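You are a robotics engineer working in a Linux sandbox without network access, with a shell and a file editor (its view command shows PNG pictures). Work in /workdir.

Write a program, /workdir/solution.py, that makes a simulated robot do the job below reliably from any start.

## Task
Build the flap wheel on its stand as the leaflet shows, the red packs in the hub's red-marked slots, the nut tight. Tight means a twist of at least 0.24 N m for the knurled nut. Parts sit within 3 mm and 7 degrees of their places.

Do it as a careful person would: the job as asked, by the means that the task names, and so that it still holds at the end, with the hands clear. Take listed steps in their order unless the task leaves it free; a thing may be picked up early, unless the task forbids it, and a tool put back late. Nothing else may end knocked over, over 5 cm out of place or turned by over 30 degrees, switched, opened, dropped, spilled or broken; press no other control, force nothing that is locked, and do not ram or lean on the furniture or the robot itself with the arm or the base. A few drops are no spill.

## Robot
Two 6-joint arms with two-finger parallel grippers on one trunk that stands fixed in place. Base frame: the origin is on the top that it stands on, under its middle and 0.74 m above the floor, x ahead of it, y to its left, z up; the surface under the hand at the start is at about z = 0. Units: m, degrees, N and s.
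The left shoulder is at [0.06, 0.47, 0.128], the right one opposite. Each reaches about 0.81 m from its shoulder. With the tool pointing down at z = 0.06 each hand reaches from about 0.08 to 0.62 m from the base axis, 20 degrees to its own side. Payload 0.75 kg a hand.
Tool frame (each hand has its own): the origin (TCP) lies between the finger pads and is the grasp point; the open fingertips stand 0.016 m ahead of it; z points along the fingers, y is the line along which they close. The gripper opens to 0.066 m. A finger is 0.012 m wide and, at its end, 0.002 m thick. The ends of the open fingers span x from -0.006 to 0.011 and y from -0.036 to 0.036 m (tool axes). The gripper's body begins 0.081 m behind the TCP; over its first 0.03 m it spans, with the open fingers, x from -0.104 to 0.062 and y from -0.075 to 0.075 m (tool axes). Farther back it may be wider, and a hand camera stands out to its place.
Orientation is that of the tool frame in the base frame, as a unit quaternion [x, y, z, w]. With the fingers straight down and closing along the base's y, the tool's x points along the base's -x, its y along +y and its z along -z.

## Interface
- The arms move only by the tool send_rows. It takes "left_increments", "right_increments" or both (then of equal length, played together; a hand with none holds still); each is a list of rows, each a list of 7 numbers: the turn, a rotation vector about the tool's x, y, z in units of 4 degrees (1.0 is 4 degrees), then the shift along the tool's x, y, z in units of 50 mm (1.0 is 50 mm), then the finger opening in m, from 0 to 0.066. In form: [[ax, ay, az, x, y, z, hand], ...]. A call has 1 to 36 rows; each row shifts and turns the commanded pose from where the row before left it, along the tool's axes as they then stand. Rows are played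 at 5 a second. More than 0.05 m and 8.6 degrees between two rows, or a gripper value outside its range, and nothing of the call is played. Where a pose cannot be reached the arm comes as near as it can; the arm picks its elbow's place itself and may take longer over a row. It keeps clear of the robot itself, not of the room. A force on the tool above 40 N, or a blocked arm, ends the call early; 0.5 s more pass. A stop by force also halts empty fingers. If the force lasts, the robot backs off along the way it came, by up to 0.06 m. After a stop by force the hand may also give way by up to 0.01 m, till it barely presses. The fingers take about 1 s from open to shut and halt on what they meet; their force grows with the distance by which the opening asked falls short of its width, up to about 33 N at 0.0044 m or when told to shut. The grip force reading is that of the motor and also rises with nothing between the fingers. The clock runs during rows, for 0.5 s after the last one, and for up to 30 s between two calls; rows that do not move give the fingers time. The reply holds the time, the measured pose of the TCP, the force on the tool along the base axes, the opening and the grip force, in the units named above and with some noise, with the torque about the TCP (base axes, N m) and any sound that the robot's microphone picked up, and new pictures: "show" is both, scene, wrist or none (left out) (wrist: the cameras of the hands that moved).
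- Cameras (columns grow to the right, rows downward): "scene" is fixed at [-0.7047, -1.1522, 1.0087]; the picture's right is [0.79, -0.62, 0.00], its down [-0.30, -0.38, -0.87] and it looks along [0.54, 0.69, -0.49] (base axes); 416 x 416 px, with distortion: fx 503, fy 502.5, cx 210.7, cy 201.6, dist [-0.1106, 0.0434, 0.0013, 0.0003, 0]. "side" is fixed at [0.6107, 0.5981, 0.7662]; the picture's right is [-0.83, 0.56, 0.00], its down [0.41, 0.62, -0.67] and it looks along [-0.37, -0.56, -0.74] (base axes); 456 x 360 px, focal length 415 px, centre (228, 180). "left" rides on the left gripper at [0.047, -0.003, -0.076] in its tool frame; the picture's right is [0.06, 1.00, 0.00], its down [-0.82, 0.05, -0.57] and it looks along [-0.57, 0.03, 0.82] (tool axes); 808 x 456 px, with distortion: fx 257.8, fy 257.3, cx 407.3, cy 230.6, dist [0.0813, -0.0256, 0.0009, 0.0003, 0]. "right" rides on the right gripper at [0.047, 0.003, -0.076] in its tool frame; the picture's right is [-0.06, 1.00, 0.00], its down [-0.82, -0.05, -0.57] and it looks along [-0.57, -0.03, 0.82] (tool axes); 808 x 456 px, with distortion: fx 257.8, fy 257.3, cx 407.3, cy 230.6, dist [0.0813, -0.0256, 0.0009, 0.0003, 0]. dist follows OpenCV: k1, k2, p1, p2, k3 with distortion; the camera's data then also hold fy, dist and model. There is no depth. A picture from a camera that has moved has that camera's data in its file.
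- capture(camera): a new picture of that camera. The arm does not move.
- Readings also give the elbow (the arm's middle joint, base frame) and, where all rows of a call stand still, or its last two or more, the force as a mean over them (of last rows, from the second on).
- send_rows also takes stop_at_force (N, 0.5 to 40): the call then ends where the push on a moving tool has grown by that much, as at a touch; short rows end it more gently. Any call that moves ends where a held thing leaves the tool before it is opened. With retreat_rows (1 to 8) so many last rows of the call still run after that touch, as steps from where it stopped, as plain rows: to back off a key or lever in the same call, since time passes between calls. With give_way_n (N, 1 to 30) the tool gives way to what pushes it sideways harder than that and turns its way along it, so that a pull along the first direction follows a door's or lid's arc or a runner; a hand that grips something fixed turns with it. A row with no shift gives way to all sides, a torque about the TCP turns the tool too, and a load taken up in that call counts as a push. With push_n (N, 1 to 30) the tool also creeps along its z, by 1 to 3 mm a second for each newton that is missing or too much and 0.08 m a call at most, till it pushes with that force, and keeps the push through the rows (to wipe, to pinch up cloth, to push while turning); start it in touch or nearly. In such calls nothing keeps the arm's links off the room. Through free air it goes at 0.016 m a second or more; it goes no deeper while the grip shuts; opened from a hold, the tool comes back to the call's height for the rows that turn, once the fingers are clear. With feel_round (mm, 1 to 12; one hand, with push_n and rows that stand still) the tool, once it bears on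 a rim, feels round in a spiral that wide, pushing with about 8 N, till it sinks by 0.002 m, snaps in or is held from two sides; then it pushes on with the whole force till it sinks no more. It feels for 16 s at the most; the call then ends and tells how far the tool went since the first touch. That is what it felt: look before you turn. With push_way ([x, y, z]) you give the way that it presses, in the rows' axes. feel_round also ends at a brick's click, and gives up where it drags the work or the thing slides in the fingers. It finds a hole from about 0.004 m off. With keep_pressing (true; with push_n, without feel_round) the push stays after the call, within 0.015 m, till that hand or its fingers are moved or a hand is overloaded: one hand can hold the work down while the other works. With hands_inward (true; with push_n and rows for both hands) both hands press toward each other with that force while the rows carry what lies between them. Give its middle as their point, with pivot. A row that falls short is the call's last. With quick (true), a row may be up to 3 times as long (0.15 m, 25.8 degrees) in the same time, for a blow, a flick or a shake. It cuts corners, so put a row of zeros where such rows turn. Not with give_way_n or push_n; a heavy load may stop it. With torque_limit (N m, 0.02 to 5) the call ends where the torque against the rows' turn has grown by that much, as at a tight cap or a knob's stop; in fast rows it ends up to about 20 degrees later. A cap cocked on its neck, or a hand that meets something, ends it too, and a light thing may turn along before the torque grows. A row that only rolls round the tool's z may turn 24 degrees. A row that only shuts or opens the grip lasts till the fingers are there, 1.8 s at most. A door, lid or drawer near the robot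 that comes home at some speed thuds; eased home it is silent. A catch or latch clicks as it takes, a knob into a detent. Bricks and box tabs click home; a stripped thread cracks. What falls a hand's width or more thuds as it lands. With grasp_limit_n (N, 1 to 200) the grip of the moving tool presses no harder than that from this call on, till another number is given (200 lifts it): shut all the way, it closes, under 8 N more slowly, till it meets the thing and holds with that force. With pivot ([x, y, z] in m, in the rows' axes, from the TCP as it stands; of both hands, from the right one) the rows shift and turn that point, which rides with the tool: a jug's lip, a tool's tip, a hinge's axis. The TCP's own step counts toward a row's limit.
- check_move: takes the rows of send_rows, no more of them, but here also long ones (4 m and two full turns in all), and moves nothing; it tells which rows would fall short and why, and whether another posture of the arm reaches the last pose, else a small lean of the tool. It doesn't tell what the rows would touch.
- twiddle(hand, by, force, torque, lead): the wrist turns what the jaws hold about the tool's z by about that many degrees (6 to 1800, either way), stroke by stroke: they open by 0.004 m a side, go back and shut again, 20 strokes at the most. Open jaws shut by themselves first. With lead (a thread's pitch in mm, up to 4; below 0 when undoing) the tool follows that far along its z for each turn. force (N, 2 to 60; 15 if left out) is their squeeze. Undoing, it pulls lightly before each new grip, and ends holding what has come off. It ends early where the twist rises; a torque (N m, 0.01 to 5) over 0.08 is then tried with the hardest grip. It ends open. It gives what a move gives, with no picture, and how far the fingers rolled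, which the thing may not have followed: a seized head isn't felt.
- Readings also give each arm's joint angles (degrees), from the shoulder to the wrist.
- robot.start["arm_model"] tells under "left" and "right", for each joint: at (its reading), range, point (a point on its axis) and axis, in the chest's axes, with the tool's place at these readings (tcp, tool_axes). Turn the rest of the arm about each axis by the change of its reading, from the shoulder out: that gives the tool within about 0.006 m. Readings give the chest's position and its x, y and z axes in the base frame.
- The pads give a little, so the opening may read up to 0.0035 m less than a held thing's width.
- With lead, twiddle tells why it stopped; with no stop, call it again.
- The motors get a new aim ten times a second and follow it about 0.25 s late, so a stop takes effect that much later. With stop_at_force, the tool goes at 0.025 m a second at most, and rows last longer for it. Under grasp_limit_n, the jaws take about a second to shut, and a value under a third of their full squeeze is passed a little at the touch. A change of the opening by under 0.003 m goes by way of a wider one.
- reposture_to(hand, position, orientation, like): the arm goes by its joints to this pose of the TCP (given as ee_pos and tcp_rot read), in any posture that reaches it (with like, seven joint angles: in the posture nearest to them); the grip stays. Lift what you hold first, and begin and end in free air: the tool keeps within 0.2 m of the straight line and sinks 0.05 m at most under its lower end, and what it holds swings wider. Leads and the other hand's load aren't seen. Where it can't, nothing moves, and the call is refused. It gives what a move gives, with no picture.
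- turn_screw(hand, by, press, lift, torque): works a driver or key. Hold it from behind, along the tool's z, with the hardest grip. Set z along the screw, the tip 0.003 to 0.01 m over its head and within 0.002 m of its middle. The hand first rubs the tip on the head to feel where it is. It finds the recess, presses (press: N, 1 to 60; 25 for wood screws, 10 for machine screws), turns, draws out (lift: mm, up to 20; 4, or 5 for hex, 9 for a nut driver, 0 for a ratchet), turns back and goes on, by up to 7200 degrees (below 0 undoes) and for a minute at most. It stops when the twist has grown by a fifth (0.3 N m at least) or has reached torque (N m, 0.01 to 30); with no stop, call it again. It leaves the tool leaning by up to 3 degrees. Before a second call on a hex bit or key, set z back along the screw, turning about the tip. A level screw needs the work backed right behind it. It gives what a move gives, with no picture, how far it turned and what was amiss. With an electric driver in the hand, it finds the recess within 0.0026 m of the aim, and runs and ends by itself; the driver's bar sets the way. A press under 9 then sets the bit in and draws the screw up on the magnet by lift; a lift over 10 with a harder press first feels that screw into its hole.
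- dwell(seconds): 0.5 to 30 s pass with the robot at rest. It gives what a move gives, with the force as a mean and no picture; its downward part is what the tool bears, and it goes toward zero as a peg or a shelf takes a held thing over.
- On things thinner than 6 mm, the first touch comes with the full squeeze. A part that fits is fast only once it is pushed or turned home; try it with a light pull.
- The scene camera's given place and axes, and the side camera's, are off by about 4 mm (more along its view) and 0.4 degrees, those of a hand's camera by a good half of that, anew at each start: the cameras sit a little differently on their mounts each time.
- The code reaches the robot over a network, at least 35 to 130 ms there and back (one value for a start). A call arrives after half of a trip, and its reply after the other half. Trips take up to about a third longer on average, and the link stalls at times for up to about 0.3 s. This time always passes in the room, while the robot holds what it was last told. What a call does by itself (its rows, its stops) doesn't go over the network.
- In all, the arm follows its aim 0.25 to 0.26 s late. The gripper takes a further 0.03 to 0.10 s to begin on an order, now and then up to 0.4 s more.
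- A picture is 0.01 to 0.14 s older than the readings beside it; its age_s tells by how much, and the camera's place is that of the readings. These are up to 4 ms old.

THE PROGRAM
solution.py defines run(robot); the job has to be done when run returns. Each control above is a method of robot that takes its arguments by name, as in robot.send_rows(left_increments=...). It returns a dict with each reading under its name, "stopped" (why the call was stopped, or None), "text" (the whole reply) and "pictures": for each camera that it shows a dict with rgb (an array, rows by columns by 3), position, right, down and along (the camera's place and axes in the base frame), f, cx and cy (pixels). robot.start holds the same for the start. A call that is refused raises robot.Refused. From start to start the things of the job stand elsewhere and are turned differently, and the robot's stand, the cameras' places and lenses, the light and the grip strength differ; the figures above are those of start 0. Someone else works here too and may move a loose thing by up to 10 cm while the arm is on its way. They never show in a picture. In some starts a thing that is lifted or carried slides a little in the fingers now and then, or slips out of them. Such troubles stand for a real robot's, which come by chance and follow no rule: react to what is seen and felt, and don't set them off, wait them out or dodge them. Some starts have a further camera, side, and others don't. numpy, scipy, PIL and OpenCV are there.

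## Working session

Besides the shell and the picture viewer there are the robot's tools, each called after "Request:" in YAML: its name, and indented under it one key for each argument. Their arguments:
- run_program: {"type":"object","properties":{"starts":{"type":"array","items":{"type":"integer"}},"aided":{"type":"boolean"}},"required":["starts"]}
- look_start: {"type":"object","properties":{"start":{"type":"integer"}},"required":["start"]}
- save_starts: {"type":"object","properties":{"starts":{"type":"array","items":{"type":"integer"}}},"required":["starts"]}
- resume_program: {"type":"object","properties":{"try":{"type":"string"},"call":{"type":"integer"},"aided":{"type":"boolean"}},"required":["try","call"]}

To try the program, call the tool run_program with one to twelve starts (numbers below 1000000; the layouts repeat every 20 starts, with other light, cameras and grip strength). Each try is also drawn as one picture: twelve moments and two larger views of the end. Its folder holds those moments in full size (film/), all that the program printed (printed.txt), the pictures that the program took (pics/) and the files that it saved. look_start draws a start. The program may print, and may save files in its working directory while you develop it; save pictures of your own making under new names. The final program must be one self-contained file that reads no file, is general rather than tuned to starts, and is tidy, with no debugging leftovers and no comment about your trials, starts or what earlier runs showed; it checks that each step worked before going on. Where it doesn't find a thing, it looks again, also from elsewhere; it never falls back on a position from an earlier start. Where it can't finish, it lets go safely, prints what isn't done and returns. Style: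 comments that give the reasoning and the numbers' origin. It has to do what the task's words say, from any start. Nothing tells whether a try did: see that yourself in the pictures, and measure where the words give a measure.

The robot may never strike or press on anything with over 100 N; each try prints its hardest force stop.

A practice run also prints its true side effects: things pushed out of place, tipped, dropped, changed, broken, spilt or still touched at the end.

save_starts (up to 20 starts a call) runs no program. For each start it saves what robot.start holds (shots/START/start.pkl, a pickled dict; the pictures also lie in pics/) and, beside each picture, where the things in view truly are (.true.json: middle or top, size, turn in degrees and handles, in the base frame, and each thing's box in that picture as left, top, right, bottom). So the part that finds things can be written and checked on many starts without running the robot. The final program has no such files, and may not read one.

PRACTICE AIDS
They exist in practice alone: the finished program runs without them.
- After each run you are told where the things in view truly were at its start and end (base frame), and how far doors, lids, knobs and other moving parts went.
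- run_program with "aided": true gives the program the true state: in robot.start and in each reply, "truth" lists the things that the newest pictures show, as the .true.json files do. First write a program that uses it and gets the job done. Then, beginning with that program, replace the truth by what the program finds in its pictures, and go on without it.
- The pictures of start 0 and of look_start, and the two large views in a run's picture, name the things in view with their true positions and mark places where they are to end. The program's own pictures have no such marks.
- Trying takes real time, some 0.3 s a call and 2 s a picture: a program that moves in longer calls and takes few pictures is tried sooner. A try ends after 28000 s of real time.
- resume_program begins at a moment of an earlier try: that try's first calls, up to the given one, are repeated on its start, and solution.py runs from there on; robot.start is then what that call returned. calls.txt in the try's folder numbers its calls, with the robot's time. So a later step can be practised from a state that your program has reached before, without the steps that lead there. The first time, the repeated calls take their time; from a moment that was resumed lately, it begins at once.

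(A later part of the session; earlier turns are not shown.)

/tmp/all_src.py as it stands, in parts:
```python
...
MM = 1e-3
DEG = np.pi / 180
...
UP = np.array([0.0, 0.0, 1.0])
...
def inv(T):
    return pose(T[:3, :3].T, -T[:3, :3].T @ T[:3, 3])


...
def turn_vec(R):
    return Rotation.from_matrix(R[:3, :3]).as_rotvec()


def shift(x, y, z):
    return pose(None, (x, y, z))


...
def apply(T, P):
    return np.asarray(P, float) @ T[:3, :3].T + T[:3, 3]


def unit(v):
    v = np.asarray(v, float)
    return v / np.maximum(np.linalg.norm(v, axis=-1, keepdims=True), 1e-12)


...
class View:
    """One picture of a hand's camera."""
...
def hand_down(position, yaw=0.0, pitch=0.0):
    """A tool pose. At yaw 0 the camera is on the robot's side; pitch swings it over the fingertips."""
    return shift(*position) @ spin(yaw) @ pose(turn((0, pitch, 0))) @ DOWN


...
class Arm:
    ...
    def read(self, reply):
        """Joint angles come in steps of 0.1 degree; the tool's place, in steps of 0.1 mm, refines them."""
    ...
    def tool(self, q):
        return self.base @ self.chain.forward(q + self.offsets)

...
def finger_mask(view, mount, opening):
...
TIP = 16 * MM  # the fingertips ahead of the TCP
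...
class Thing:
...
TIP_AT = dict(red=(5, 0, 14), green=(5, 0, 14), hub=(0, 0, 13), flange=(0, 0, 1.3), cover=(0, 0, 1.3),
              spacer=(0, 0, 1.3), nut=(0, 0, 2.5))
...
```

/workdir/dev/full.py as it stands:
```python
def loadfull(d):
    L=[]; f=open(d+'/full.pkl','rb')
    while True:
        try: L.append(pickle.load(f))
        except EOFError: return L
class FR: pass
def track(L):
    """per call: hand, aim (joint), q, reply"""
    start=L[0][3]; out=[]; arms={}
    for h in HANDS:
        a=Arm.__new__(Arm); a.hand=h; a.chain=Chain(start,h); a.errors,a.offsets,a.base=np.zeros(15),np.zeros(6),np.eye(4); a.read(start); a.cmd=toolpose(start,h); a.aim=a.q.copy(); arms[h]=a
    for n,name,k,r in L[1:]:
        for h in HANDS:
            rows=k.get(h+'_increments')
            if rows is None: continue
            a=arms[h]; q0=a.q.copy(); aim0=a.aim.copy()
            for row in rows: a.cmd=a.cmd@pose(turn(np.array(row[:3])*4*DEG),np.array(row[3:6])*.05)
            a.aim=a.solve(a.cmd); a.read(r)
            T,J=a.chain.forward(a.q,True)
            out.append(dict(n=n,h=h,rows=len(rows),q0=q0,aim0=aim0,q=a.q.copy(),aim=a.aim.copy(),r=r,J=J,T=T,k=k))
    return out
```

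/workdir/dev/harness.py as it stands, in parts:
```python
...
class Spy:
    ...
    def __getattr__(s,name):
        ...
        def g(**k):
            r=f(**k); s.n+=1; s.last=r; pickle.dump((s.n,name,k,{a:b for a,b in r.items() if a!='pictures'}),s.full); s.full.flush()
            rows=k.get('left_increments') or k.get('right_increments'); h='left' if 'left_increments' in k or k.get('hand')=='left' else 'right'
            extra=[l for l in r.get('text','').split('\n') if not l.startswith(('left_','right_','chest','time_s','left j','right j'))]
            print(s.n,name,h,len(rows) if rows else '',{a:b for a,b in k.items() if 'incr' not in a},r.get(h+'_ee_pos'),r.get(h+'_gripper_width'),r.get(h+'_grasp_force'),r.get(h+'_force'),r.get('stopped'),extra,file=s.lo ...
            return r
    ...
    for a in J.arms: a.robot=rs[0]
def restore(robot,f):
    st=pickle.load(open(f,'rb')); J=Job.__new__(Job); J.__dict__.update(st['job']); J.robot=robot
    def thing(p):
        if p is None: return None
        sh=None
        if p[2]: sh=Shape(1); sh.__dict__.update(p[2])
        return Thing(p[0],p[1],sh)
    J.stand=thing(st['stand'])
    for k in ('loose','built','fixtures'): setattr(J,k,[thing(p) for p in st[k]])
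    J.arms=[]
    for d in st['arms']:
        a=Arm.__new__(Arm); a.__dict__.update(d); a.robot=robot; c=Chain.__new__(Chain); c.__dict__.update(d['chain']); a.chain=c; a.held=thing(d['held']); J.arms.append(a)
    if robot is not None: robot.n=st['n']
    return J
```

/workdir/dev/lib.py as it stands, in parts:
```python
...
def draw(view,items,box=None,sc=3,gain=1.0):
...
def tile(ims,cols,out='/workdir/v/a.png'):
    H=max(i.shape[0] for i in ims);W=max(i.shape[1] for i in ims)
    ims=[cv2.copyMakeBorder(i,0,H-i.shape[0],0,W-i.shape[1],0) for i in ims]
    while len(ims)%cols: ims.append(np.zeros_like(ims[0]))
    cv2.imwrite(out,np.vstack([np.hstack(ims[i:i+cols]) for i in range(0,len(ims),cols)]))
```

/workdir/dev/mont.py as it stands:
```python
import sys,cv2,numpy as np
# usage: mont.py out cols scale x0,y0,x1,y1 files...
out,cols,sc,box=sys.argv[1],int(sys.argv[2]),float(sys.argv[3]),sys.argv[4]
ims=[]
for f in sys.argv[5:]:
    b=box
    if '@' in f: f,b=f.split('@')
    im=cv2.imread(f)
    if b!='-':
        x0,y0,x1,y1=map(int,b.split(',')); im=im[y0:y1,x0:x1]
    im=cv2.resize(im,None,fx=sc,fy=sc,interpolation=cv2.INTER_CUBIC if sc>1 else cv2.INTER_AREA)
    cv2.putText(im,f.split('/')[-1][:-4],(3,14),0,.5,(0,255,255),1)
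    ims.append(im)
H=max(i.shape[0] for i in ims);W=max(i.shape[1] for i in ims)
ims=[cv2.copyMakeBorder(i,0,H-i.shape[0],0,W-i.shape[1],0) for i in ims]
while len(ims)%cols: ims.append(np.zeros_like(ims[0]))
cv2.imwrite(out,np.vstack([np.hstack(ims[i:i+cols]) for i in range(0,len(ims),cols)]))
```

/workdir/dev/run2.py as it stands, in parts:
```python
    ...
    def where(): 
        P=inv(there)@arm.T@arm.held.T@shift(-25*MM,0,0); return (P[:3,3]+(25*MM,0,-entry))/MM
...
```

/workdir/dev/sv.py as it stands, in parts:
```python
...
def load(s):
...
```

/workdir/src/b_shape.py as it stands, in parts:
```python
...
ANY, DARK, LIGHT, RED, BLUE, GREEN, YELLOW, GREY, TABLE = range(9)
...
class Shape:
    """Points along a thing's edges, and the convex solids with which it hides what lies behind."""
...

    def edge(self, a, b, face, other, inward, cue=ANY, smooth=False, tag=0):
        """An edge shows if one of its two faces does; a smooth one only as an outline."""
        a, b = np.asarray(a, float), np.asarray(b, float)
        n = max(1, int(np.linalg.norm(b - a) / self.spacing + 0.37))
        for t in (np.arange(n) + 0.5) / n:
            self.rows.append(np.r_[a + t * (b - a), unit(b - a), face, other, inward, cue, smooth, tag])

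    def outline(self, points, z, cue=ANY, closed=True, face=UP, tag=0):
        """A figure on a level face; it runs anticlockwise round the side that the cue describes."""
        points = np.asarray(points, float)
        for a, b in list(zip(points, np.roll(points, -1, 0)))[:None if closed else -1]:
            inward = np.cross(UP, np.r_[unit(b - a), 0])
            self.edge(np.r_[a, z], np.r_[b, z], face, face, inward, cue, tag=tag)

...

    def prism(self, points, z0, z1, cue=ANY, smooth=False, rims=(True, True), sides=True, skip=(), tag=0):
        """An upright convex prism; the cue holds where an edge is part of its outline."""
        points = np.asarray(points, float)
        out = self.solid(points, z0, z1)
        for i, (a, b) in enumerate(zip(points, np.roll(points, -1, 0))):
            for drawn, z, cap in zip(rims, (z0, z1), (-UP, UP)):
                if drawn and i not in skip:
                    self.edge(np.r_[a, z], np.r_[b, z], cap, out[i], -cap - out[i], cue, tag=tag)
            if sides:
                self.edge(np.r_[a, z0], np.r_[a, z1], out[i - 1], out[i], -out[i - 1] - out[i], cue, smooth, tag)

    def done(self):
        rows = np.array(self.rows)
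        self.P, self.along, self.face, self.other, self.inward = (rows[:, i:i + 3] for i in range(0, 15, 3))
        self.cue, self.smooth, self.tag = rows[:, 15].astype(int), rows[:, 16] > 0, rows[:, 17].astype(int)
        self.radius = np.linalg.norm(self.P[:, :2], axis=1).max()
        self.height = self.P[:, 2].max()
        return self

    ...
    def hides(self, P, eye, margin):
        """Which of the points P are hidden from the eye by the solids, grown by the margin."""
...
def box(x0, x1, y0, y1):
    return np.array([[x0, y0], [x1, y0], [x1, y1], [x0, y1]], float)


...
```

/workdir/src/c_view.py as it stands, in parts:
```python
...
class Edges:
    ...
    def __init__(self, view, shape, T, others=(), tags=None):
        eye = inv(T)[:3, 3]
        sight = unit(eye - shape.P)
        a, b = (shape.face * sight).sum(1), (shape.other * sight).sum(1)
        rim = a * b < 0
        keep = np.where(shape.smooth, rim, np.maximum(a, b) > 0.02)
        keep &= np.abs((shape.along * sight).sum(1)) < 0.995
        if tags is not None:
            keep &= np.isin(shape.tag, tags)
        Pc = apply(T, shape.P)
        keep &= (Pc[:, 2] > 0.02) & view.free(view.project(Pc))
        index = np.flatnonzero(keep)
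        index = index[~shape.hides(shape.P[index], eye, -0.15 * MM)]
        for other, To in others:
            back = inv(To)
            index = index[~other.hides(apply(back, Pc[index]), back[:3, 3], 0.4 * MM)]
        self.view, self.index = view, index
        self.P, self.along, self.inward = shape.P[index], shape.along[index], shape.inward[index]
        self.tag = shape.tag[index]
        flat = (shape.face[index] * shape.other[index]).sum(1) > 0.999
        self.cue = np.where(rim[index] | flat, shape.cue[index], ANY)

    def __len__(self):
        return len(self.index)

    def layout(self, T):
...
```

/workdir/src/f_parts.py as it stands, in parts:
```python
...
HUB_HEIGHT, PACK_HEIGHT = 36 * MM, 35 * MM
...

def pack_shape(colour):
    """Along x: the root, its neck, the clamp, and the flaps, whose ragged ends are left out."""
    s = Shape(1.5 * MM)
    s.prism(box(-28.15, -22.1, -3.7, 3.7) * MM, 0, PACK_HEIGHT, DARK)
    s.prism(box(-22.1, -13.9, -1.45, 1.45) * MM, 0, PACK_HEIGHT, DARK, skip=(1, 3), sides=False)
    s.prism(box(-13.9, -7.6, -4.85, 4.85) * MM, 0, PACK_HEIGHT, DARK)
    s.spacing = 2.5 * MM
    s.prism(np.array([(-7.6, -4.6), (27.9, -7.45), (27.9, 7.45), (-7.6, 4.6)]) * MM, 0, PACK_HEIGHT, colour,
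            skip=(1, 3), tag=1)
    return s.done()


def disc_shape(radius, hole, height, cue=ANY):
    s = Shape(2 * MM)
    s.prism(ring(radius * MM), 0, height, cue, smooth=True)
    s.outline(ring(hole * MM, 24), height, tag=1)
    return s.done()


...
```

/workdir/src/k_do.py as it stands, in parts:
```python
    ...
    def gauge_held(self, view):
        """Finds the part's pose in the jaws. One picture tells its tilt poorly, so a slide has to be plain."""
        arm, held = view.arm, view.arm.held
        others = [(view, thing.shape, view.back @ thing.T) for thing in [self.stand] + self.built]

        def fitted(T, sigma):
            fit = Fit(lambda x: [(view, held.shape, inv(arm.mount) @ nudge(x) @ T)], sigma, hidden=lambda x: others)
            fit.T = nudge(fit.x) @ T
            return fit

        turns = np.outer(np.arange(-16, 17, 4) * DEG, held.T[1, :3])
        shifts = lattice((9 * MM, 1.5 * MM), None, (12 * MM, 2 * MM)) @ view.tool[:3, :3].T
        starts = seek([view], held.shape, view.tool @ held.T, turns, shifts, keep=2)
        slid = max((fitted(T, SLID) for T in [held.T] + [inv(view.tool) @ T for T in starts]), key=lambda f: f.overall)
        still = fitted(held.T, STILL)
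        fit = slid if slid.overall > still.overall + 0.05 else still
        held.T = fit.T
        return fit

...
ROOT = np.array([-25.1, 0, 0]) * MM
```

```bash
cd /workdir/runs/013_start3 && python3 ../../dev/mont.py /workdir/v/a.png 4 0.62 200,0,820,620 ov/0164_gauge.jpg ov/0172_gauge.jpg ov/0176_gauge.jpg ov/0185_gauge.jpg ov/0186_gauge.jpg ov/0188_gauge.jpg ov/0211_gauge.jpg ov/0215_gauge.jpg ov/0224_gauge.jpg ov/0225_gauge.jpg ov/0227_gauge.jpg ov/0265_gauge.jpg; sed -n '/^\[164\]/,/^\[188\]/p' notes.txt | cut -c1-150; sed -n '164,186p;211,226p' calls.log | cut -c1-150
```

```text
[164] held q0.62 134 [0.03 -0.28 0.10 0.00 0.01 -0.00] w 12.1
[164] gauge q [0.73 0.87] [129, 239] local [-0.06 0.18 0.14 0.45 0.12 -0.40] hub [0.52 0.03 0.17]
[164]    part at [2.74 3.87 79.52] turn [0.47 0.61 -0.33]
[171] settle 6 [0.13 -0.01 0.05 -0.10 -0.83 1.78]
[172] held q0.62 130 [0.07 0.02 -0.20 0.02 0.01 -0.08] w 12.1
[172] gauge q [0.75 0.88] [121, 243] local [0.04 0.05 -0.00 -0.02 -0.08 -0.32] hub [1.79 0.36 0.25]
[172]    part at [0.21 -1.51 74.41] turn [-0.19 -0.08 -0.87]
[175] settle 1 [0.02 -0.10 0.13 0.36 0.23 -1.05]
[176] held q0.61 128 [0.46 17.23 -0.40 -4.41 0.24 -3.75] w 12.1
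[176] gauge q [0.75 0.88] [119, 235] local [0.02 -0.08 0.18 0.02 -0.24 -0.16] hub [1.71 0.35 0.10]
[176]    part at [-3.27 0.13 83.49] turn [-0.89 17.05 0.31]
[184] settle 6 [-0.04 0.05 0.36 -2.75 1.38 1.87]
[185] held q0.68 84 [0.26 2.62 -0.80 1.29 0.20 0.58] w 12.0
[185] gauge q [0.77 0.86] [89, 241] local [-0.03 -0.15 -0.10 0.25 -0.59 0.27] hub [1.06 -0.22 -0.12]
[185]    part at [-5.02 -0.70 69.89] turn [-0.63 2.47 1.51]
[186] held q0.00 0 [0.00 0.00 0.00 -0.00 -0.00 0.00] w 12.0
[186] gauge q [0.56 0.81] [54, 285] local [-0.15 -0.12 -0.10 -0.24 -0.55 0.15] hub [-0.15 -0.25 -0.10]
[186]    part at [-2.58 -0.75 40.66] turn [-0.09 -0.03 0.90]
[187] jaws 20.0 -> 19.7 0.0
[188] gauge q [0.67 0.72] [39, 25] local [0.04 -0.14 -0.04 0.44 0.16 -0.07] hub [2.85 0.04 -0.15]
164 send_rows right 25 {'show': 'wrist'} [0.2556, 0.016, 0.1137] 0.0121 28.4 [0.9, 1.7, 4.2] None []
165 send_rows right 5 {} [0.2603, 0.0144, 0.11] 0.0121 28.1 [1.1, 1.7, 2.0] None []
166 send_rows right 5 {} [0.2614, 0.0178, 0.1145] 0.0121 28.3 [-6.5, -13.9, -4.6] None []
167 send_rows right 5 {} [0.2607, 0.0168, 0.1125] 0.0121 28.6 [1.8, 4.4, 1.7] None []
168 send_rows right 5 {} [0.2599, 0.0149, 0.1063] 0.0121 28.5 [4.2, 10.0, 4.7] None []
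169 send_rows right 6 {} [0.2611, 0.0166, 0.1134] 0.0121 28.0 [3.8, 8.7, -2.4] None []
170 send_rows right 5 {} [0.2598, 0.0157, 0.1106] 0.0121 27.6 [6.5, 11.5, 4.0] None []
171 send_rows right 5 {} [0.2603, 0.0173, 0.1102] 0.0121 28.2 [-8.7, -17.1, -4.6] None []
172 send_rows right 6 {'show': 'wrist'} [0.2603, 0.0167, 0.1089] 0.0121 28.0 [8.6, 20.3, 4.6] None []
173 send_rows right 6 {} [0.2605, 0.0164, 0.1176] 0.0121 28.0 [-0.8, 0.7, -6.8] None []
174 send_rows right 5 {} [0.2598, 0.0147, 0.1116] 0.0121 28.2 [11.1, 21.9, 2.1] None []
175 send_rows right 5 {} [0.2588, 0.015, 0.1131] 0.0121 28.2 [-3.8, -9.4, -6.1] None []
176 send_rows right 7 {'show': 'wrist'} [0.2587, 0.0148, 0.1029] 0.0121 28.1 [2.1, 3.0, 4.0] None []
177 send_rows right 6 {} [0.259, 0.0151, 0.1109] 0.0121 28.2 [0.8, 1.7, -5.6] None []
178 send_rows right 7 {} [0.2666, 0.0126, 0.1124] 0.0121 27.8 [12.4, 17.3, 1.6] None []
179 send_rows right 6 {} [0.2665, 0.0128, 0.1123] 0.0121 28.2 [-0.5, -5.6, 3.0] None []
180 send_rows right 6 {} [0.2656, 0.0133, 0.1106] 0.012 28.2 [1.3, -3.5, 6.4] None []
181 send_rows right 5 {} [0.2656, 0.0134, 0.1102] 0.012 28.0 [8.9, 8.2, 5.1] None []
182 send_rows right 5 {} [0.2656, 0.0134, 0.1104] 0.012 28.3 [-3.1, -10.2, -4.3] None []
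183 send_rows right 5 {} [0.2657, 0.0131, 0.1111] 0.012 28.3 [0.3, -7.2, -2.1] None []
184 send_rows right 5 {} [0.2652, 0.0137, 0.1086] 0.012 28.5 [3.6, -2.6, 5.7] None []
185 send_rows right 6 {'show': 'wrist'} [0.2642, 0.0143, 0.1029] 0.012 28.2 [2.6, -3.9, 5.0] None []
186 send_rows right 10 {'show': 'wrist'} [0.2643, 0.0174, 0.0755] 0.012 28.2 [4.2, -3.5, 11.0] None []
211 send_rows right 27 {'show': 'wrist'} [0.331, 0.0174, 0.1104] 0.0117 27.6 [3.1, 5.7, 4.4] None []
212 send_rows right 5 {} [0.3307, 0.0181, 0.1076] 0.0117 28.3 [10.6, 19.5, 1.3] None []
213 send_rows right 5 {} [0.3305, 0.0177, 0.108] 0.0117 28.1 [7.9, 13.5, -0.6] None []
214 send_rows right 5 {} [0.3311, 0.0172, 0.108] 0.0117 28.3 [12.8, 22.8, 2.9] None []
215 send_rows right 7 {'show': 'wrist'} [0.3311, 0.0167, 0.0978] 0.0117 27.7 [14.3, 25.0, 2.4] None []
216 send_rows right 6 {} [0.3316, 0.0166, 0.1037] 0.0117 27.6 [-8.9, -15.9, -3.8] None []
217 send_rows right 7 {} [0.328, 0.0126, 0.1011] 0.0117 27.5 [7.2, 12.1, 2.9] None []
218 send_rows right 6 {} [0.3282, 0.0132, 0.0993] 0.0117 28.0 [-10.9, -17.6, 1.6] None []
219 send_rows right 5 {} [0.3291, 0.0141, 0.0975] 0.0117 28.0 [-12.2, -21.0, -0.8] None []
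220 send_rows right 5 {} [0.3294, 0.014, 0.0977] 0.0117 28.1 [-2.0, -2.0, -4.7] None []
221 send_rows right 5 {} [0.3295, 0.0139, 0.0979] 0.0117 27.7 [-5.3, -8.0, -6.1] None []
222 send_rows right 5 {} [0.3297, 0.0139, 0.0982] 0.0117 27.6 [-1.0, 1.6, -1.8] None []
223 send_rows right 5 {} [0.33, 0.014, 0.0983] 0.0117 28.1 [-5.8, -9.8, -6.5] None []
224 send_rows right 6 {'show': 'wrist'} [0.3314, 0.0156, 0.0936] 0.0117 28.4 [-5.5, -6.1, 6.8] None []
225 send_rows right 10 {'show': 'wrist'} [0.3341, 0.0143, 0.0768] 0.0118 27.6 [-8.0, -12.4, 15.5] None []
226 send_rows right 1 {} [0.3391, 0.0191, 0.0782] 0.0199 0.0 [-3.3, -6.1, 2.4] None []
```

View /workdir/v/a.png

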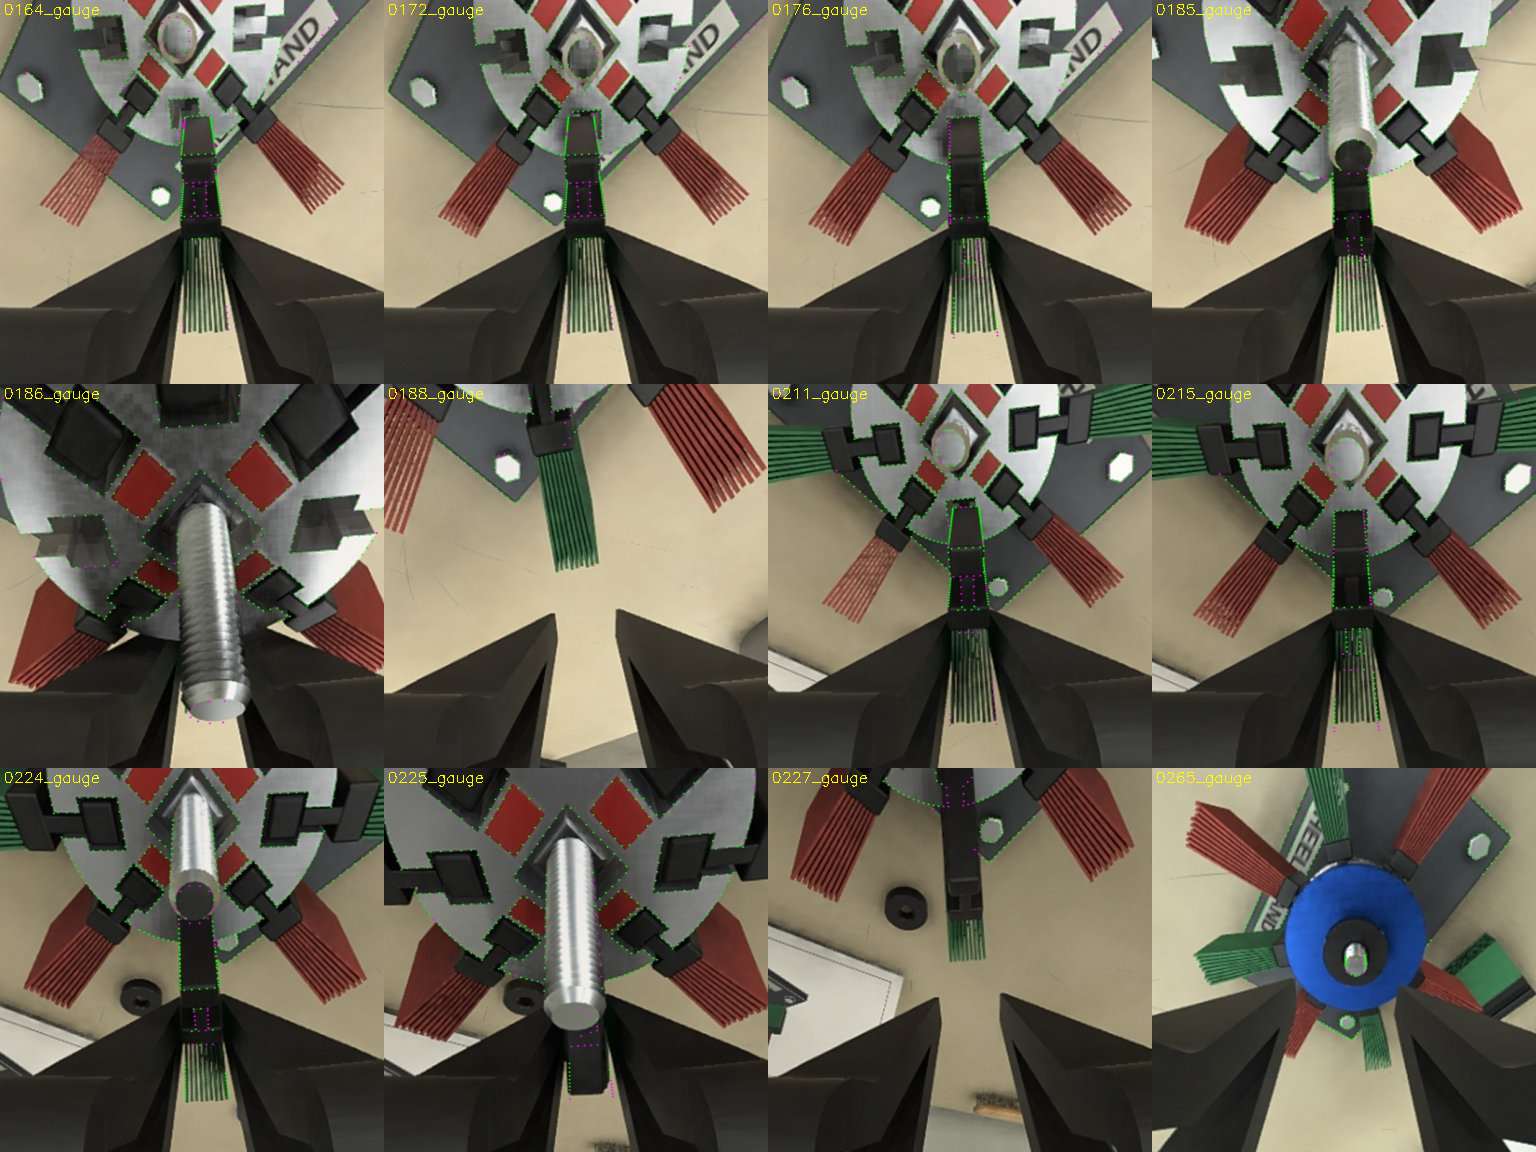

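```bash
cd /workdir/runs/013_start3 && ls pics | sed -n '1,400p' | tr '\n' ' ' | cut -c1-1500; python3 - <<'E'
import cv2,numpy as np,glob
ims=[]
for n in (211,215,224,164,172,176):
    im=cv2.imread('ov/%04d_gauge.jpg'%n)[150:560,440:600]; ims.append(cv2.resize((255*(im/255.)**.55).astype(np.uint8),None,fx=1.6,fy=1.6,interpolation=cv2.INTER_CUBIC))
cv2.imwrite('/workdir/v/a.png',np.hstack(ims))
E
```

```text
000_left.json 000_left.png 000_right.json 000_right.png 000_scene.json 000_scene.png 000_side.json 000_side.png 004_left.json 004_left.png 005_left.json 005_left.png 006_left.json 006_left.png 008_left.json 008_left.png 009_left.json 009_left.png 011_left.json 011_left.png 013_left.json 013_left.png 016_right.json 016_right.png 017_right.json 017_right.png 018_right.json 018_right.png 020_right.json 020_right.png 021_right.json 021_right.png 023_right.json 023_right.png 025_right.json 025_right.png 028_left.json 028_left.png 034_left.json 034_left.png 035_left.json 035_left.png 045_left.json 045_left.png 054_left.json 054_left.png 056_left.json 056_left.png 058_left.json 058_left.png 060_left.json 060_left.png 065_left.json 065_left.png 066_left.json 066_left.png 070_left.json 070_left.png 076_left.json 076_left.png 077_left.json 077_left.png 080_left.json 080_left.png 081_left.json 081_left.png 087_left.json 087_left.png 088_left.json 088_left.png 098_left.json 098_left.png 108_left.json 108_left.png 109_left.json 109_left.png 112_left.json 112_left.png 114_left.json 114_left.png 120_left.json 120_left.png 121_left.json 121_left.png 127_left.json 127_left.png 128_left.json 128_left.png 131_left.json 131_left.png 133_right.json 133_right.png 144_right.json 144_right.png 146_right.json 146_right.png 152_right.json 152_right.png 153_right.json 153_right.png 156_right.json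 156_right.png 157_right.json 157_right.png 164_right.json 164_right.png 165_right.json 165_right.png 174_ri
```

View /workdir/v/a.png

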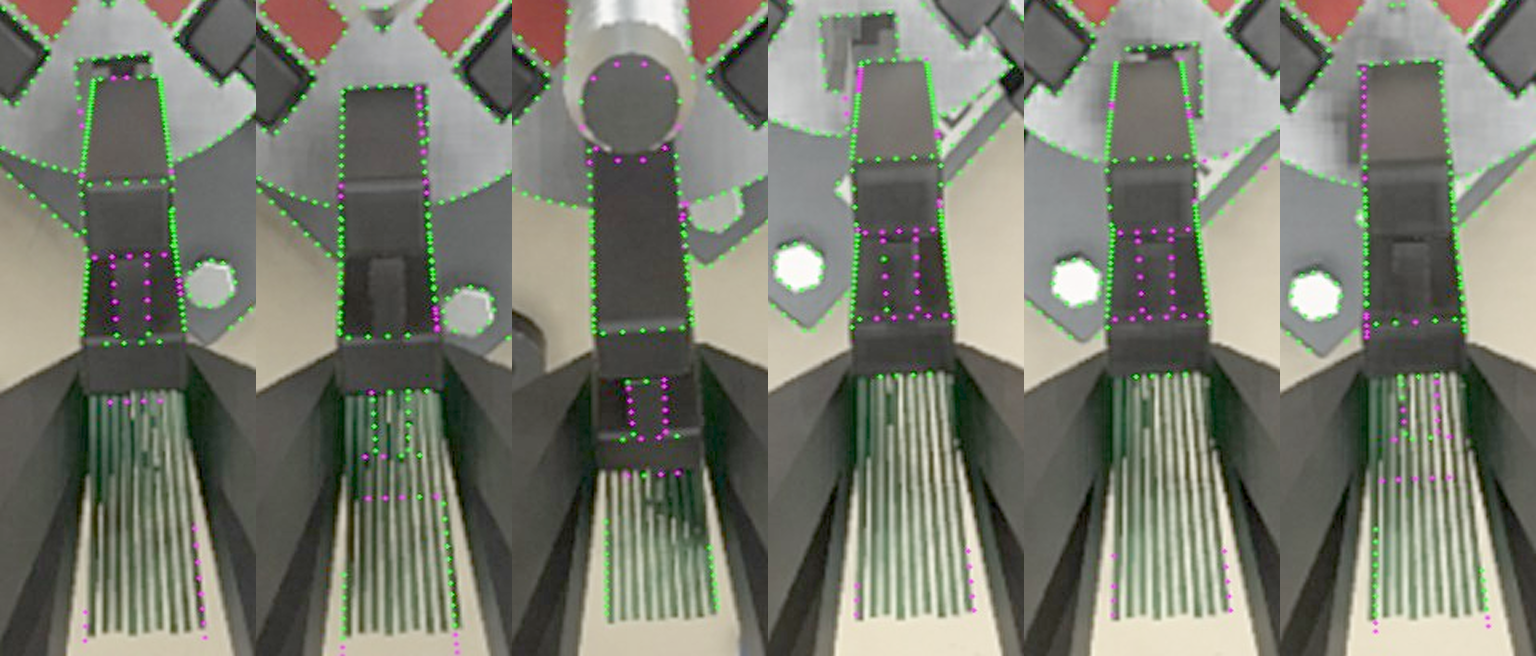

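```bash
cd /workdir && df -h . | tail -1; du -sh runs; cat runs/013_start3/pics/034_left.json | head -c 900; ls runs/012_start3/pics | head -8; python3 - <<'E'
exec(open('/workdir/dev/lib.py').read()); exec(open('/workdir/dev/full.py').read())
L=loadfull('/workdir/runs/013_start3'); print(L[23][3]['text']); print([k for k in L[23][3]])
E
```

```text
/dev/vda        252G  2.1G   80G   3% /
640M	runs
{"position": [0.3002, 0.2372, 0.1388], "right": [0.7062, 0.708, -0.0063], "down": [0.5983, -0.5922, 0.5398], "along": [0.3784, -0.385, -0.8418], "f": 257.8, "cx": 407.3, "cy": 230.6, "fy": 257.3, "dist": [0.0813, -0.0256, 0.0009, 0.0003, 0], "model": "radial", "age_s": 0.095}090_left.json
090_left.png
092_left.json
092_left.png
102_left.json
102_left.png
111_left.json
111_left.png
time_s: 86.6
left_ee_pos: [0.3304, 0.2053, 0.0616]
left_tcp_rot: [0.409, 0.912, 0.005, -0.021]
left_force: [0.8, -0.4, -9.0]
left_ft_torque: [-0.16, -0.23, -0.06]
left_gripper_width: 0.0562
left_grasp_force: 28.4
left_joint angles: [44.2, 12.9, 0.0, 106.3, 0.4, 63.3, -4.3]
left_elbow: [0.1491, 0.3856, 0.4083]
right_ee_pos: [0.2475, -0.4024, 0.2394]
right_tcp_rot: [0.001, 1.0, 0.003, 0.001]
right_force: [2.1, 0.1, 0.2]
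right_ft_torque: [0.03, -0.03, 0.0]
right_gripper_width: 0.066
right_grasp_force: 0.1
right_joint angles: [19.5, -30.4, 0.0, 116.1, 0.4, 94.1, 19.6]
right_elbow: [-0.033, -0.5061, 0.4162]
left joints allow a turn about the tool's z of: [170.0, -180.0]
chest position: [-0.0001, -0.0001, 0.128]
chest axes: [[1.0, 0.0, 0.0], [0.0, 1.0, 0.0], [0.0, 0.0, 1.0]]
['stopped', 'text', 'time_s', 'left_ee_pos', 'left_tcp_rot', 'left_force', 'left_ft_torque', 'left_gripper_width', 'left_grasp_force', 'left_joint angles', 'left_elbow', 'right_ee_pos', 'right_tcp_rot', 'right_force', 'right_ft_torque', 'right_gripper_width', 'right_grasp_force', 'right_joint angles', 'right_elbow', "left joints allow a turn about the tool's z of", 'chest position', 'chest axes']
```

```bash
cd /workdir && cat > dev/pv.py <<'E'
exec(open('/workdir/dev/lib.py').read()); exec(open('/workdir/dev/full.py').read())
_h=open('/workdir/dev/harness.py').read(); exec(_h[_h.index('def restore'):])
U6=np.array([DEG]*3+[MM]*3)
np.set_printoptions(formatter={'float':lambda x:'%.2f'%x}, linewidth=200)
def views_of(d,J,only=None):
    L=loadfull(d); files=sorted(f for f in glob.glob(d+'/pics/*.png') if not os.path.basename(f).startswith('000'))
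    shots=[(n,('left' if 'left_increments' in k else 'right') if name=='send_rows' else k['camera']) for n,name,k,r in L if k.get('show') or name=='capture']
    files=files[-len(shots):]; last={}
    rep={}
    for n,name,k,r in L:
        if 'left_ee_pos' in r: last=r
        rep[n]=last
    for (n,h),f in zip(shots,files):
        assert h in f
        if only is not None and n not in only: continue
        arm=J.arms[h=='right']; arm.read(rep[n]); p=json.load(open(f[:-4]+'.json')); p['rgb']=cv2.imread(f)[...,::-1]
        v=View(arm,p); v.blocked=finger_mask(v,arm.mount,arm.width); yield n,v
E
cat > dev/t13.py <<'E'
exec(open('/workdir/dev/pv.py').read())
d='/workdir/runs/013_start3'; J=restore(None,glob.glob(d+'/state_survey*')[0])
ims=[]
for n,v in views_of(d,J,(65,93,114,131,150,163,196,210,215,99)):
    im=v.rgb[70:300,365:450,::-1]; ims.append(cv2.resize((255*(im/255.)**.55).astype(np.uint8),None,fx=3.6,fy=3.6,interpolation=cv2.INTER_CUBIC))
tile(ims[:5],5); tile(ims[5:],5,'/workdir/v/b.png')
E
python3 dev/t13.py
```

```text
(no output)
```

View /workdir/v/a.png

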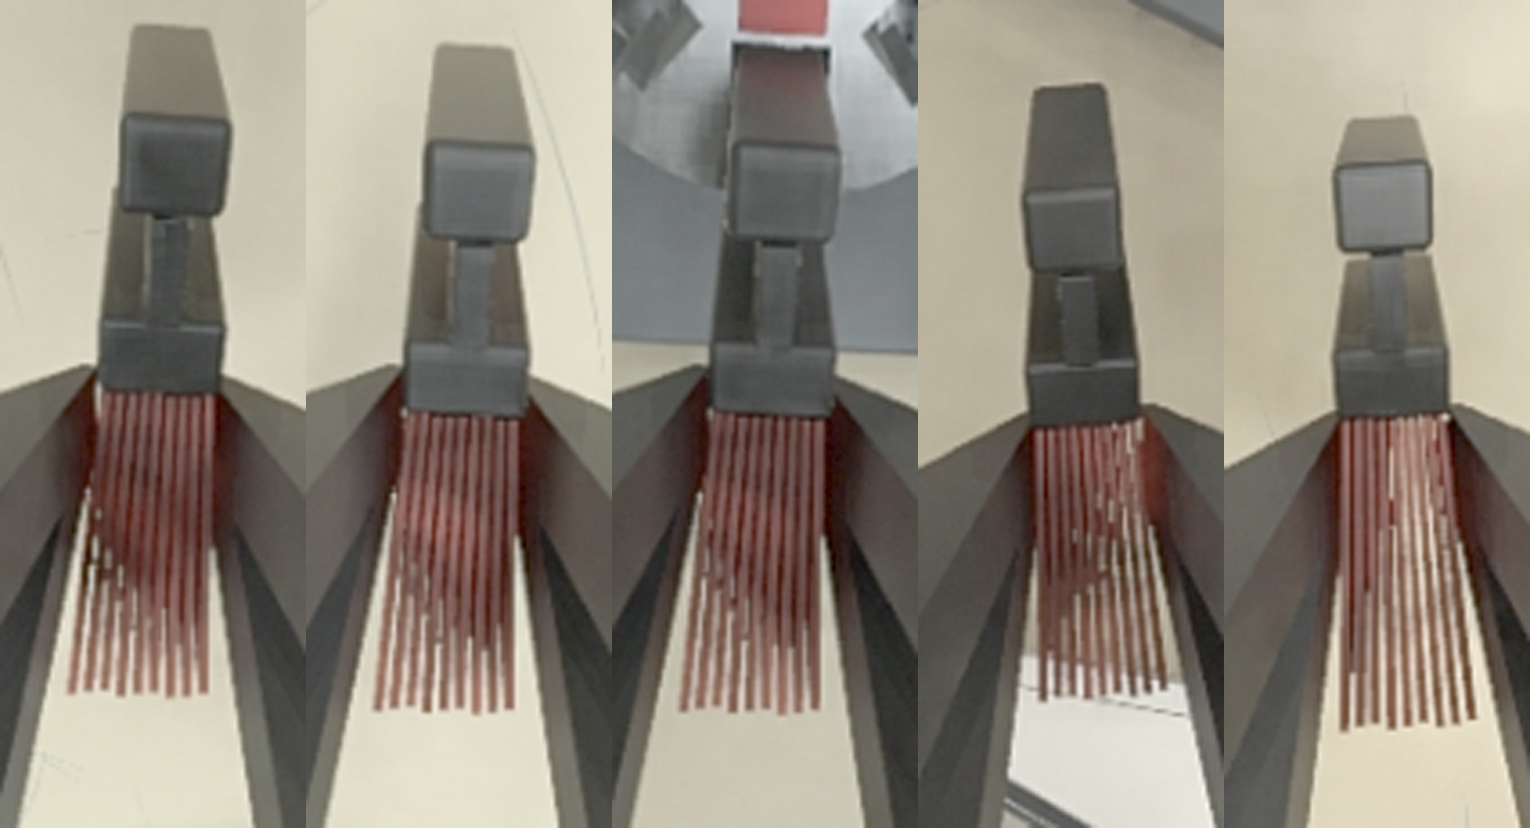

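```bash
cd /workdir && python3 - <<'E'
s=open('src/f_parts.py').read()
a=s.index('def pack_shape'); b=s.index('def disc_shape')
s=s[:a]+'''def pack_shape(colour):
    """Along x: the root, its neck, the clamp, and the flaps."""
    s = Shape(1.5 * MM)
    s.prism(box(-28.15, -22.1, -3.7, 3.7) * MM, 0, PACK_HEIGHT, DARK, fine=(1, 3))
    s.prism(box(-22.1, -13.9, -1.45, 1.45) * MM, 0, PACK_HEIGHT, DARK, skip=(1, 3), sides=False)
    s.prism(box(-13.9, -7.6, -4.85, 4.85) * MM, 0, PACK_HEIGHT, DARK, fine=(1, 3))
    s.spacing = 0.5 * MM
    s.outline(np.array([(-7.6, 4.4), (-7.6, -4.4)]) * MM, PACK_HEIGHT, colour, closed=False)
    s.spacing = 2.5 * MM
    s.prism(np.array([(-7.6, -4.6), (27.9, -7.45), (27.9, 7.45), (-7.6, 4.6)]) * MM, 0, PACK_HEIGHT, colour,
            skip=(3,), fine=(1,), tag=1)
    return s.done()


'''+s[b:]
open('src/f_parts.py','w').write(s)
s=open('src/b_shape.py').read()
s=s.replace('''    def edge(self, a, b, face, other, inward, cue=ANY, smooth=False, tag=0):''','''    def edge(self, a, b, face, other, inward, cue=ANY, smooth=False, tag=0, density=1):''')
s=s.replace("n = max(1, int(np.linalg.norm(b - a) / self.spacing + 0.37))","n = max(1, int(np.linalg.norm(b - a) / self.spacing * density + 0.37))")
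s=s.replace("sides=True, skip=(), tag=0):\n        \"\"\"An upright convex prism; the cue holds where an edge is part of its outline.\"\"\"","sides=True, skip=(), fine=(), tag=0):\n        \"\"\"An upright convex prism; the cue holds where an edge is part of its outline. Fine sides get more points.\"\"\"")
s=s.replace("-cap - out[i], cue, tag=tag)","-cap - out[i], cue, False, tag,\n                              2 if i in fine else 1)")
open('src/b_shape.py','w').write(s)
s=open('src/c_view.py').read()
s=s.replace('''        self.cue = np.where(rim[index] | flat, shape.cue[index], ANY)
''','''        self.cue = np.where(rim[index] | flat, shape.cue[index], ANY)
        if len(shape.solids) > 1:  # a dark piece need not be darker than another piece behind it
            beside = self.P - 0.5 * MM * unit(self.inward)
            self.cue[(self.cue == DARK) & shape.hides(eye + 3 * (beside - eye), eye, 0)] = ANY
''')
open('src/c_view.py','w').write(s)
E
cat > dev/t13.py <<'E'
exec(open('/workdir/dev/pv.py').read())
import time
d='/workdir/runs/'+sys.argv[1]; J=restore(None,glob.glob('/workdir/runs/013_start3/state_red_0143*')[0]); J.built=J.built[:2]
ims=[]; last=None
for n,v in views_of(d,J):
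    if not 0.0105<v.opening<0.0125: last=None; continue
    arm=v.arm; kind='red' if n<145 or '012' in d else 'green'
    if last is None:
        tilt=np.arcsin((v.tool[:3,0]@UP)); 
        T=inv(hand_down((np.array(TIP_AT[kind]))*MM,0,tilt)@shift(-3*MM,0,-TIP)); arm.held=Thing(kind,T)
    b=arm.held.T.copy(); t=time.time(); fit=J.gauge_held(v); D=fit.T@inv(b); last=n
    print(n,'q%.2f'%fit.overall,len(fit.edges[0]),np.r_[turn_vec(D),D[:3,3]]/U6,'pitch %.1f'%(np.arcsin(fit.T[0,2])/DEG),'root',apply(fit.T,ROOT)/MM,getattr(fit,'dbg',''),'%.1fs'%(time.time()-t))
    im=draw(v,list(zip(fit.edges,fit.poses)),(365,40,450,310),2,1.7); cv2.putText(im,str(n),(3,14),0,.5,(0,0,255),1); ims.append(im)
tile(ims[:18],9); tile(ims[18:36],9,'/workdir/v/b.png') if len(ims)>18 else 0
E
sed -i 's/        held.T = fit.T\n        return fit//' src/k_do.py
python3 - <<'E'
s=open('/workdir/src/k_do.py').read()
s=s.replace("        held.T = fit.T\n        return fit","        fit.dbg = 'still %.2f slid %.2f'%(still.overall,slid.overall)  #DBG\n        held.T = fit.T\n        return fit")
open('/workdir/src/k_do.py','w').write(s)
E
python3 dev/t13.py 013_start3
```

```text
65 q0.71 197 [0.04 -0.71 -0.03 0.58 -0.03 0.60] pitch -3.4 root [34.27 -0.07 28.81] still 0.71 slid 0.69 0.1s
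66 q0.67 189 [-0.04 0.94 -0.13 -3.15 -0.04 1.13] pitch -4.4 root [31.58 -0.17 29.38] still 0.32 slid 0.67 0.1s
74 q0.65 189 [0.00 -0.09 0.06 0.01 -0.00 -0.07] pitch -4.3 root [31.55 -0.14 29.36] still 0.65 slid 0.65 0.1s
83 q0.60 170 [0.03 0.06 -0.00 0.06 -0.00 -0.24] pitch -4.3 root [31.64 -0.16 29.09] still 0.60 slid 0.63 0.1s
84 q0.58 97 [0.02 2.78 -0.24 0.25 0.01 -0.57] pitch -7.1 root [33.27 -0.30 26.95] still 0.41 slid 0.58 0.1s
93 q0.72 194 [0.06 -0.40 -0.20 -0.97 -0.05 -0.23] pitch -3.3 root [32.78 -0.19 28.03] still 0.72 slid 0.72 0.1s
94 q0.64 195 [-0.11 -0.09 -0.01 -0.12 0.03 0.01] pitch -3.2 root [32.62 -0.11 28.09] still 0.64 slid 0.67 0.1s
99 q0.63 177 [-0.05 -0.04 0.09 -0.04 -0.01 0.07] pitch -3.2 root [32.55 -0.05 28.19] still 0.63 slid 0.66 0.1s
100 q0.61 100 [-0.02 2.35 -0.09 0.68 -0.01 -0.81] pitch -5.5 root [34.36 -0.11 26.02] still 0.55 slid 0.61 0.1s
114 q0.76 192 [-0.05 -0.91 -0.39 1.64 0.08 1.49] pitch -2.9 root [35.15 -0.13 30.01] still 0.64 slid 0.76 0.1s
115 q0.72 192 [-0.04 0.02 0.03 0.02 -0.02 -0.08] pitch -2.9 root [35.18 -0.11 29.92] still 0.72 slid 0.73 0.1s
121 q0.65 168 [0.04 0.18 0.16 0.09 -0.02 -0.08] pitch -3.1 root [35.36 -0.05 29.73] still 0.65 slid 0.67 0.1s
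122 q0.56 101 [0.18 3.18 0.75 0.65 -0.33 -0.13] pitch -6.3 root [37.60 0.01 27.59] still 0.51 slid 0.56 0.1s
131 q0.70 195 [-0.06 -0.31 0.23 -0.11 0.13 -0.38] pitch 4.1 root [31.82 0.30 31.77] still 0.70 slid 0.72 0.1s
132 q0.67 193 [0.07 -0.20 0.11 -0.07 -0.08 -0.08] pitch 4.3 root [31.64 0.24 31.80] still 0.67 slid 0.69 0.1s
140 q0.68 180 [0.07 -0.10 0.19 0.16 -0.08 -0.43] pitch 4.4 root [31.75 0.24 31.43] still 0.68 slid 0.68 0.1s
141 q0.63 73 [0.01 1.41 -0.31 -0.03 0.13 0.53] pitch 3.0 root [32.48 0.18 31.17] still 0.55 slid 0.63 0.1s
150 q0.74 192 [-0.22 -3.51 0.07 1.60 0.09 -0.24] pitch -0.6 root [33.85 0.24 29.62] still 0.52 slid 0.74 0.1s
151 q0.73 191 [0.03 -0.09 -0.04 0.00 -0.02 0.09] pitch -0.5 root [33.81 0.18 29.76] still 0.73 slid 0.73 0.1s
153 q0.67 173 [0.00 -0.02 -0.02 0.04 0.03 -0.12] pitch -0.4 root [33.83 0.20 29.65] still 0.67 slid 0.67 0.1s
154 q0.56 101 [0.01 3.14 -0.37 0.23 -0.09 -0.08] pitch -3.6 root [35.64 -0.12 27.68] still 0.48 slid 0.56 0.1s
163 q0.64 186 [-0.08 -0.02 0.54 1.30 0.18 -0.40] pitch -3.9 root [35.27 0.54 27.53] still 0.64 slid 0.66 0.1s
164 q0.59 185 [0.01 -0.12 0.18 0.10 -0.03 0.14] pitch -3.8 root [35.31 0.61 27.74] still 0.59 slid 0.59 0.1s
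172 q0.58 178 [0.06 0.07 -0.20 0.00 0.00 0.02] pitch -3.8 root [35.35 0.46 27.73] still 0.58 slid 0.57 0.1s
176 q0.51 168 [-0.11 0.17 0.00 0.05 0.00 0.01] pitch -4.0 root [35.48 0.52 27.63] still 0.51 slid 0.54 0.1s
185 q0.60 121 [-0.05 14.31 -0.02 -1.14 -0.10 0.43] pitch -18.3 root [40.07 0.43 18.43] still 0.38 slid 0.60 0.1s
186 q0.00 0 [0.00 0.00 0.00 -0.00 -0.00 -0.00] pitch -18.3 root [40.07 0.43 18.43] still 0.00 slid 0.00 0.1s
196 q0.63 185 [0.11 -0.31 0.24 -0.14 0.12 -0.28] pitch -3.2 root [33.61 0.21 28.03] still 0.63 slid 0.64 0.1s
197 q0.61 184 [0.01 -0.10 -0.03 0.02 -0.04 -0.28] pitch -3.1 root [33.57 0.15 27.81] still 0.61 slid 0.61 0.1s
201 q0.57 166 [0.07 0.12 0.03 0.09 -0.03 -0.25] pitch -3.2 root [33.73 0.11 27.49] still 0.57 slid 0.58 0.1s
202 q0.50 92 [-0.01 12.49 0.15 0.95 -0.03 3.63] pitch -15.7 root [39.82 0.18 23.18] still 0.30 slid 0.50 0.1s
210 q0.72 184 [-0.52 -1.10 0.67 0.42 -0.01 -2.87] pitch -3.0 root [33.90 0.64 25.59] still 0.64 slid 0.72 0.1s
211 q0.64 187 [-0.00 -0.15 0.20 0.07 -0.12 0.15] pitch -2.8 root [33.90 0.64 25.83] still 0.64 slid 0.64 0.1s
215 q0.58 165 [0.13 0.01 -0.15 0.01 0.03 -0.01] pitch -2.9 root [33.92 0.52 25.81] still 0.58 slid 0.62 0.1s
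224 q0.58 145 [0.46 19.69 -1.10 -2.71 0.20 0.62] pitch -22.5 root [37.92 -0.16 13.50] still 0.34 slid 0.58 0.1s
225 q0.14 69 [0.02 4.07 1.48 0.44 0.21 0.40] pitch -26.6 root [39.21 1.03 11.18] still 0.07 slid 0.14 0.1s
```

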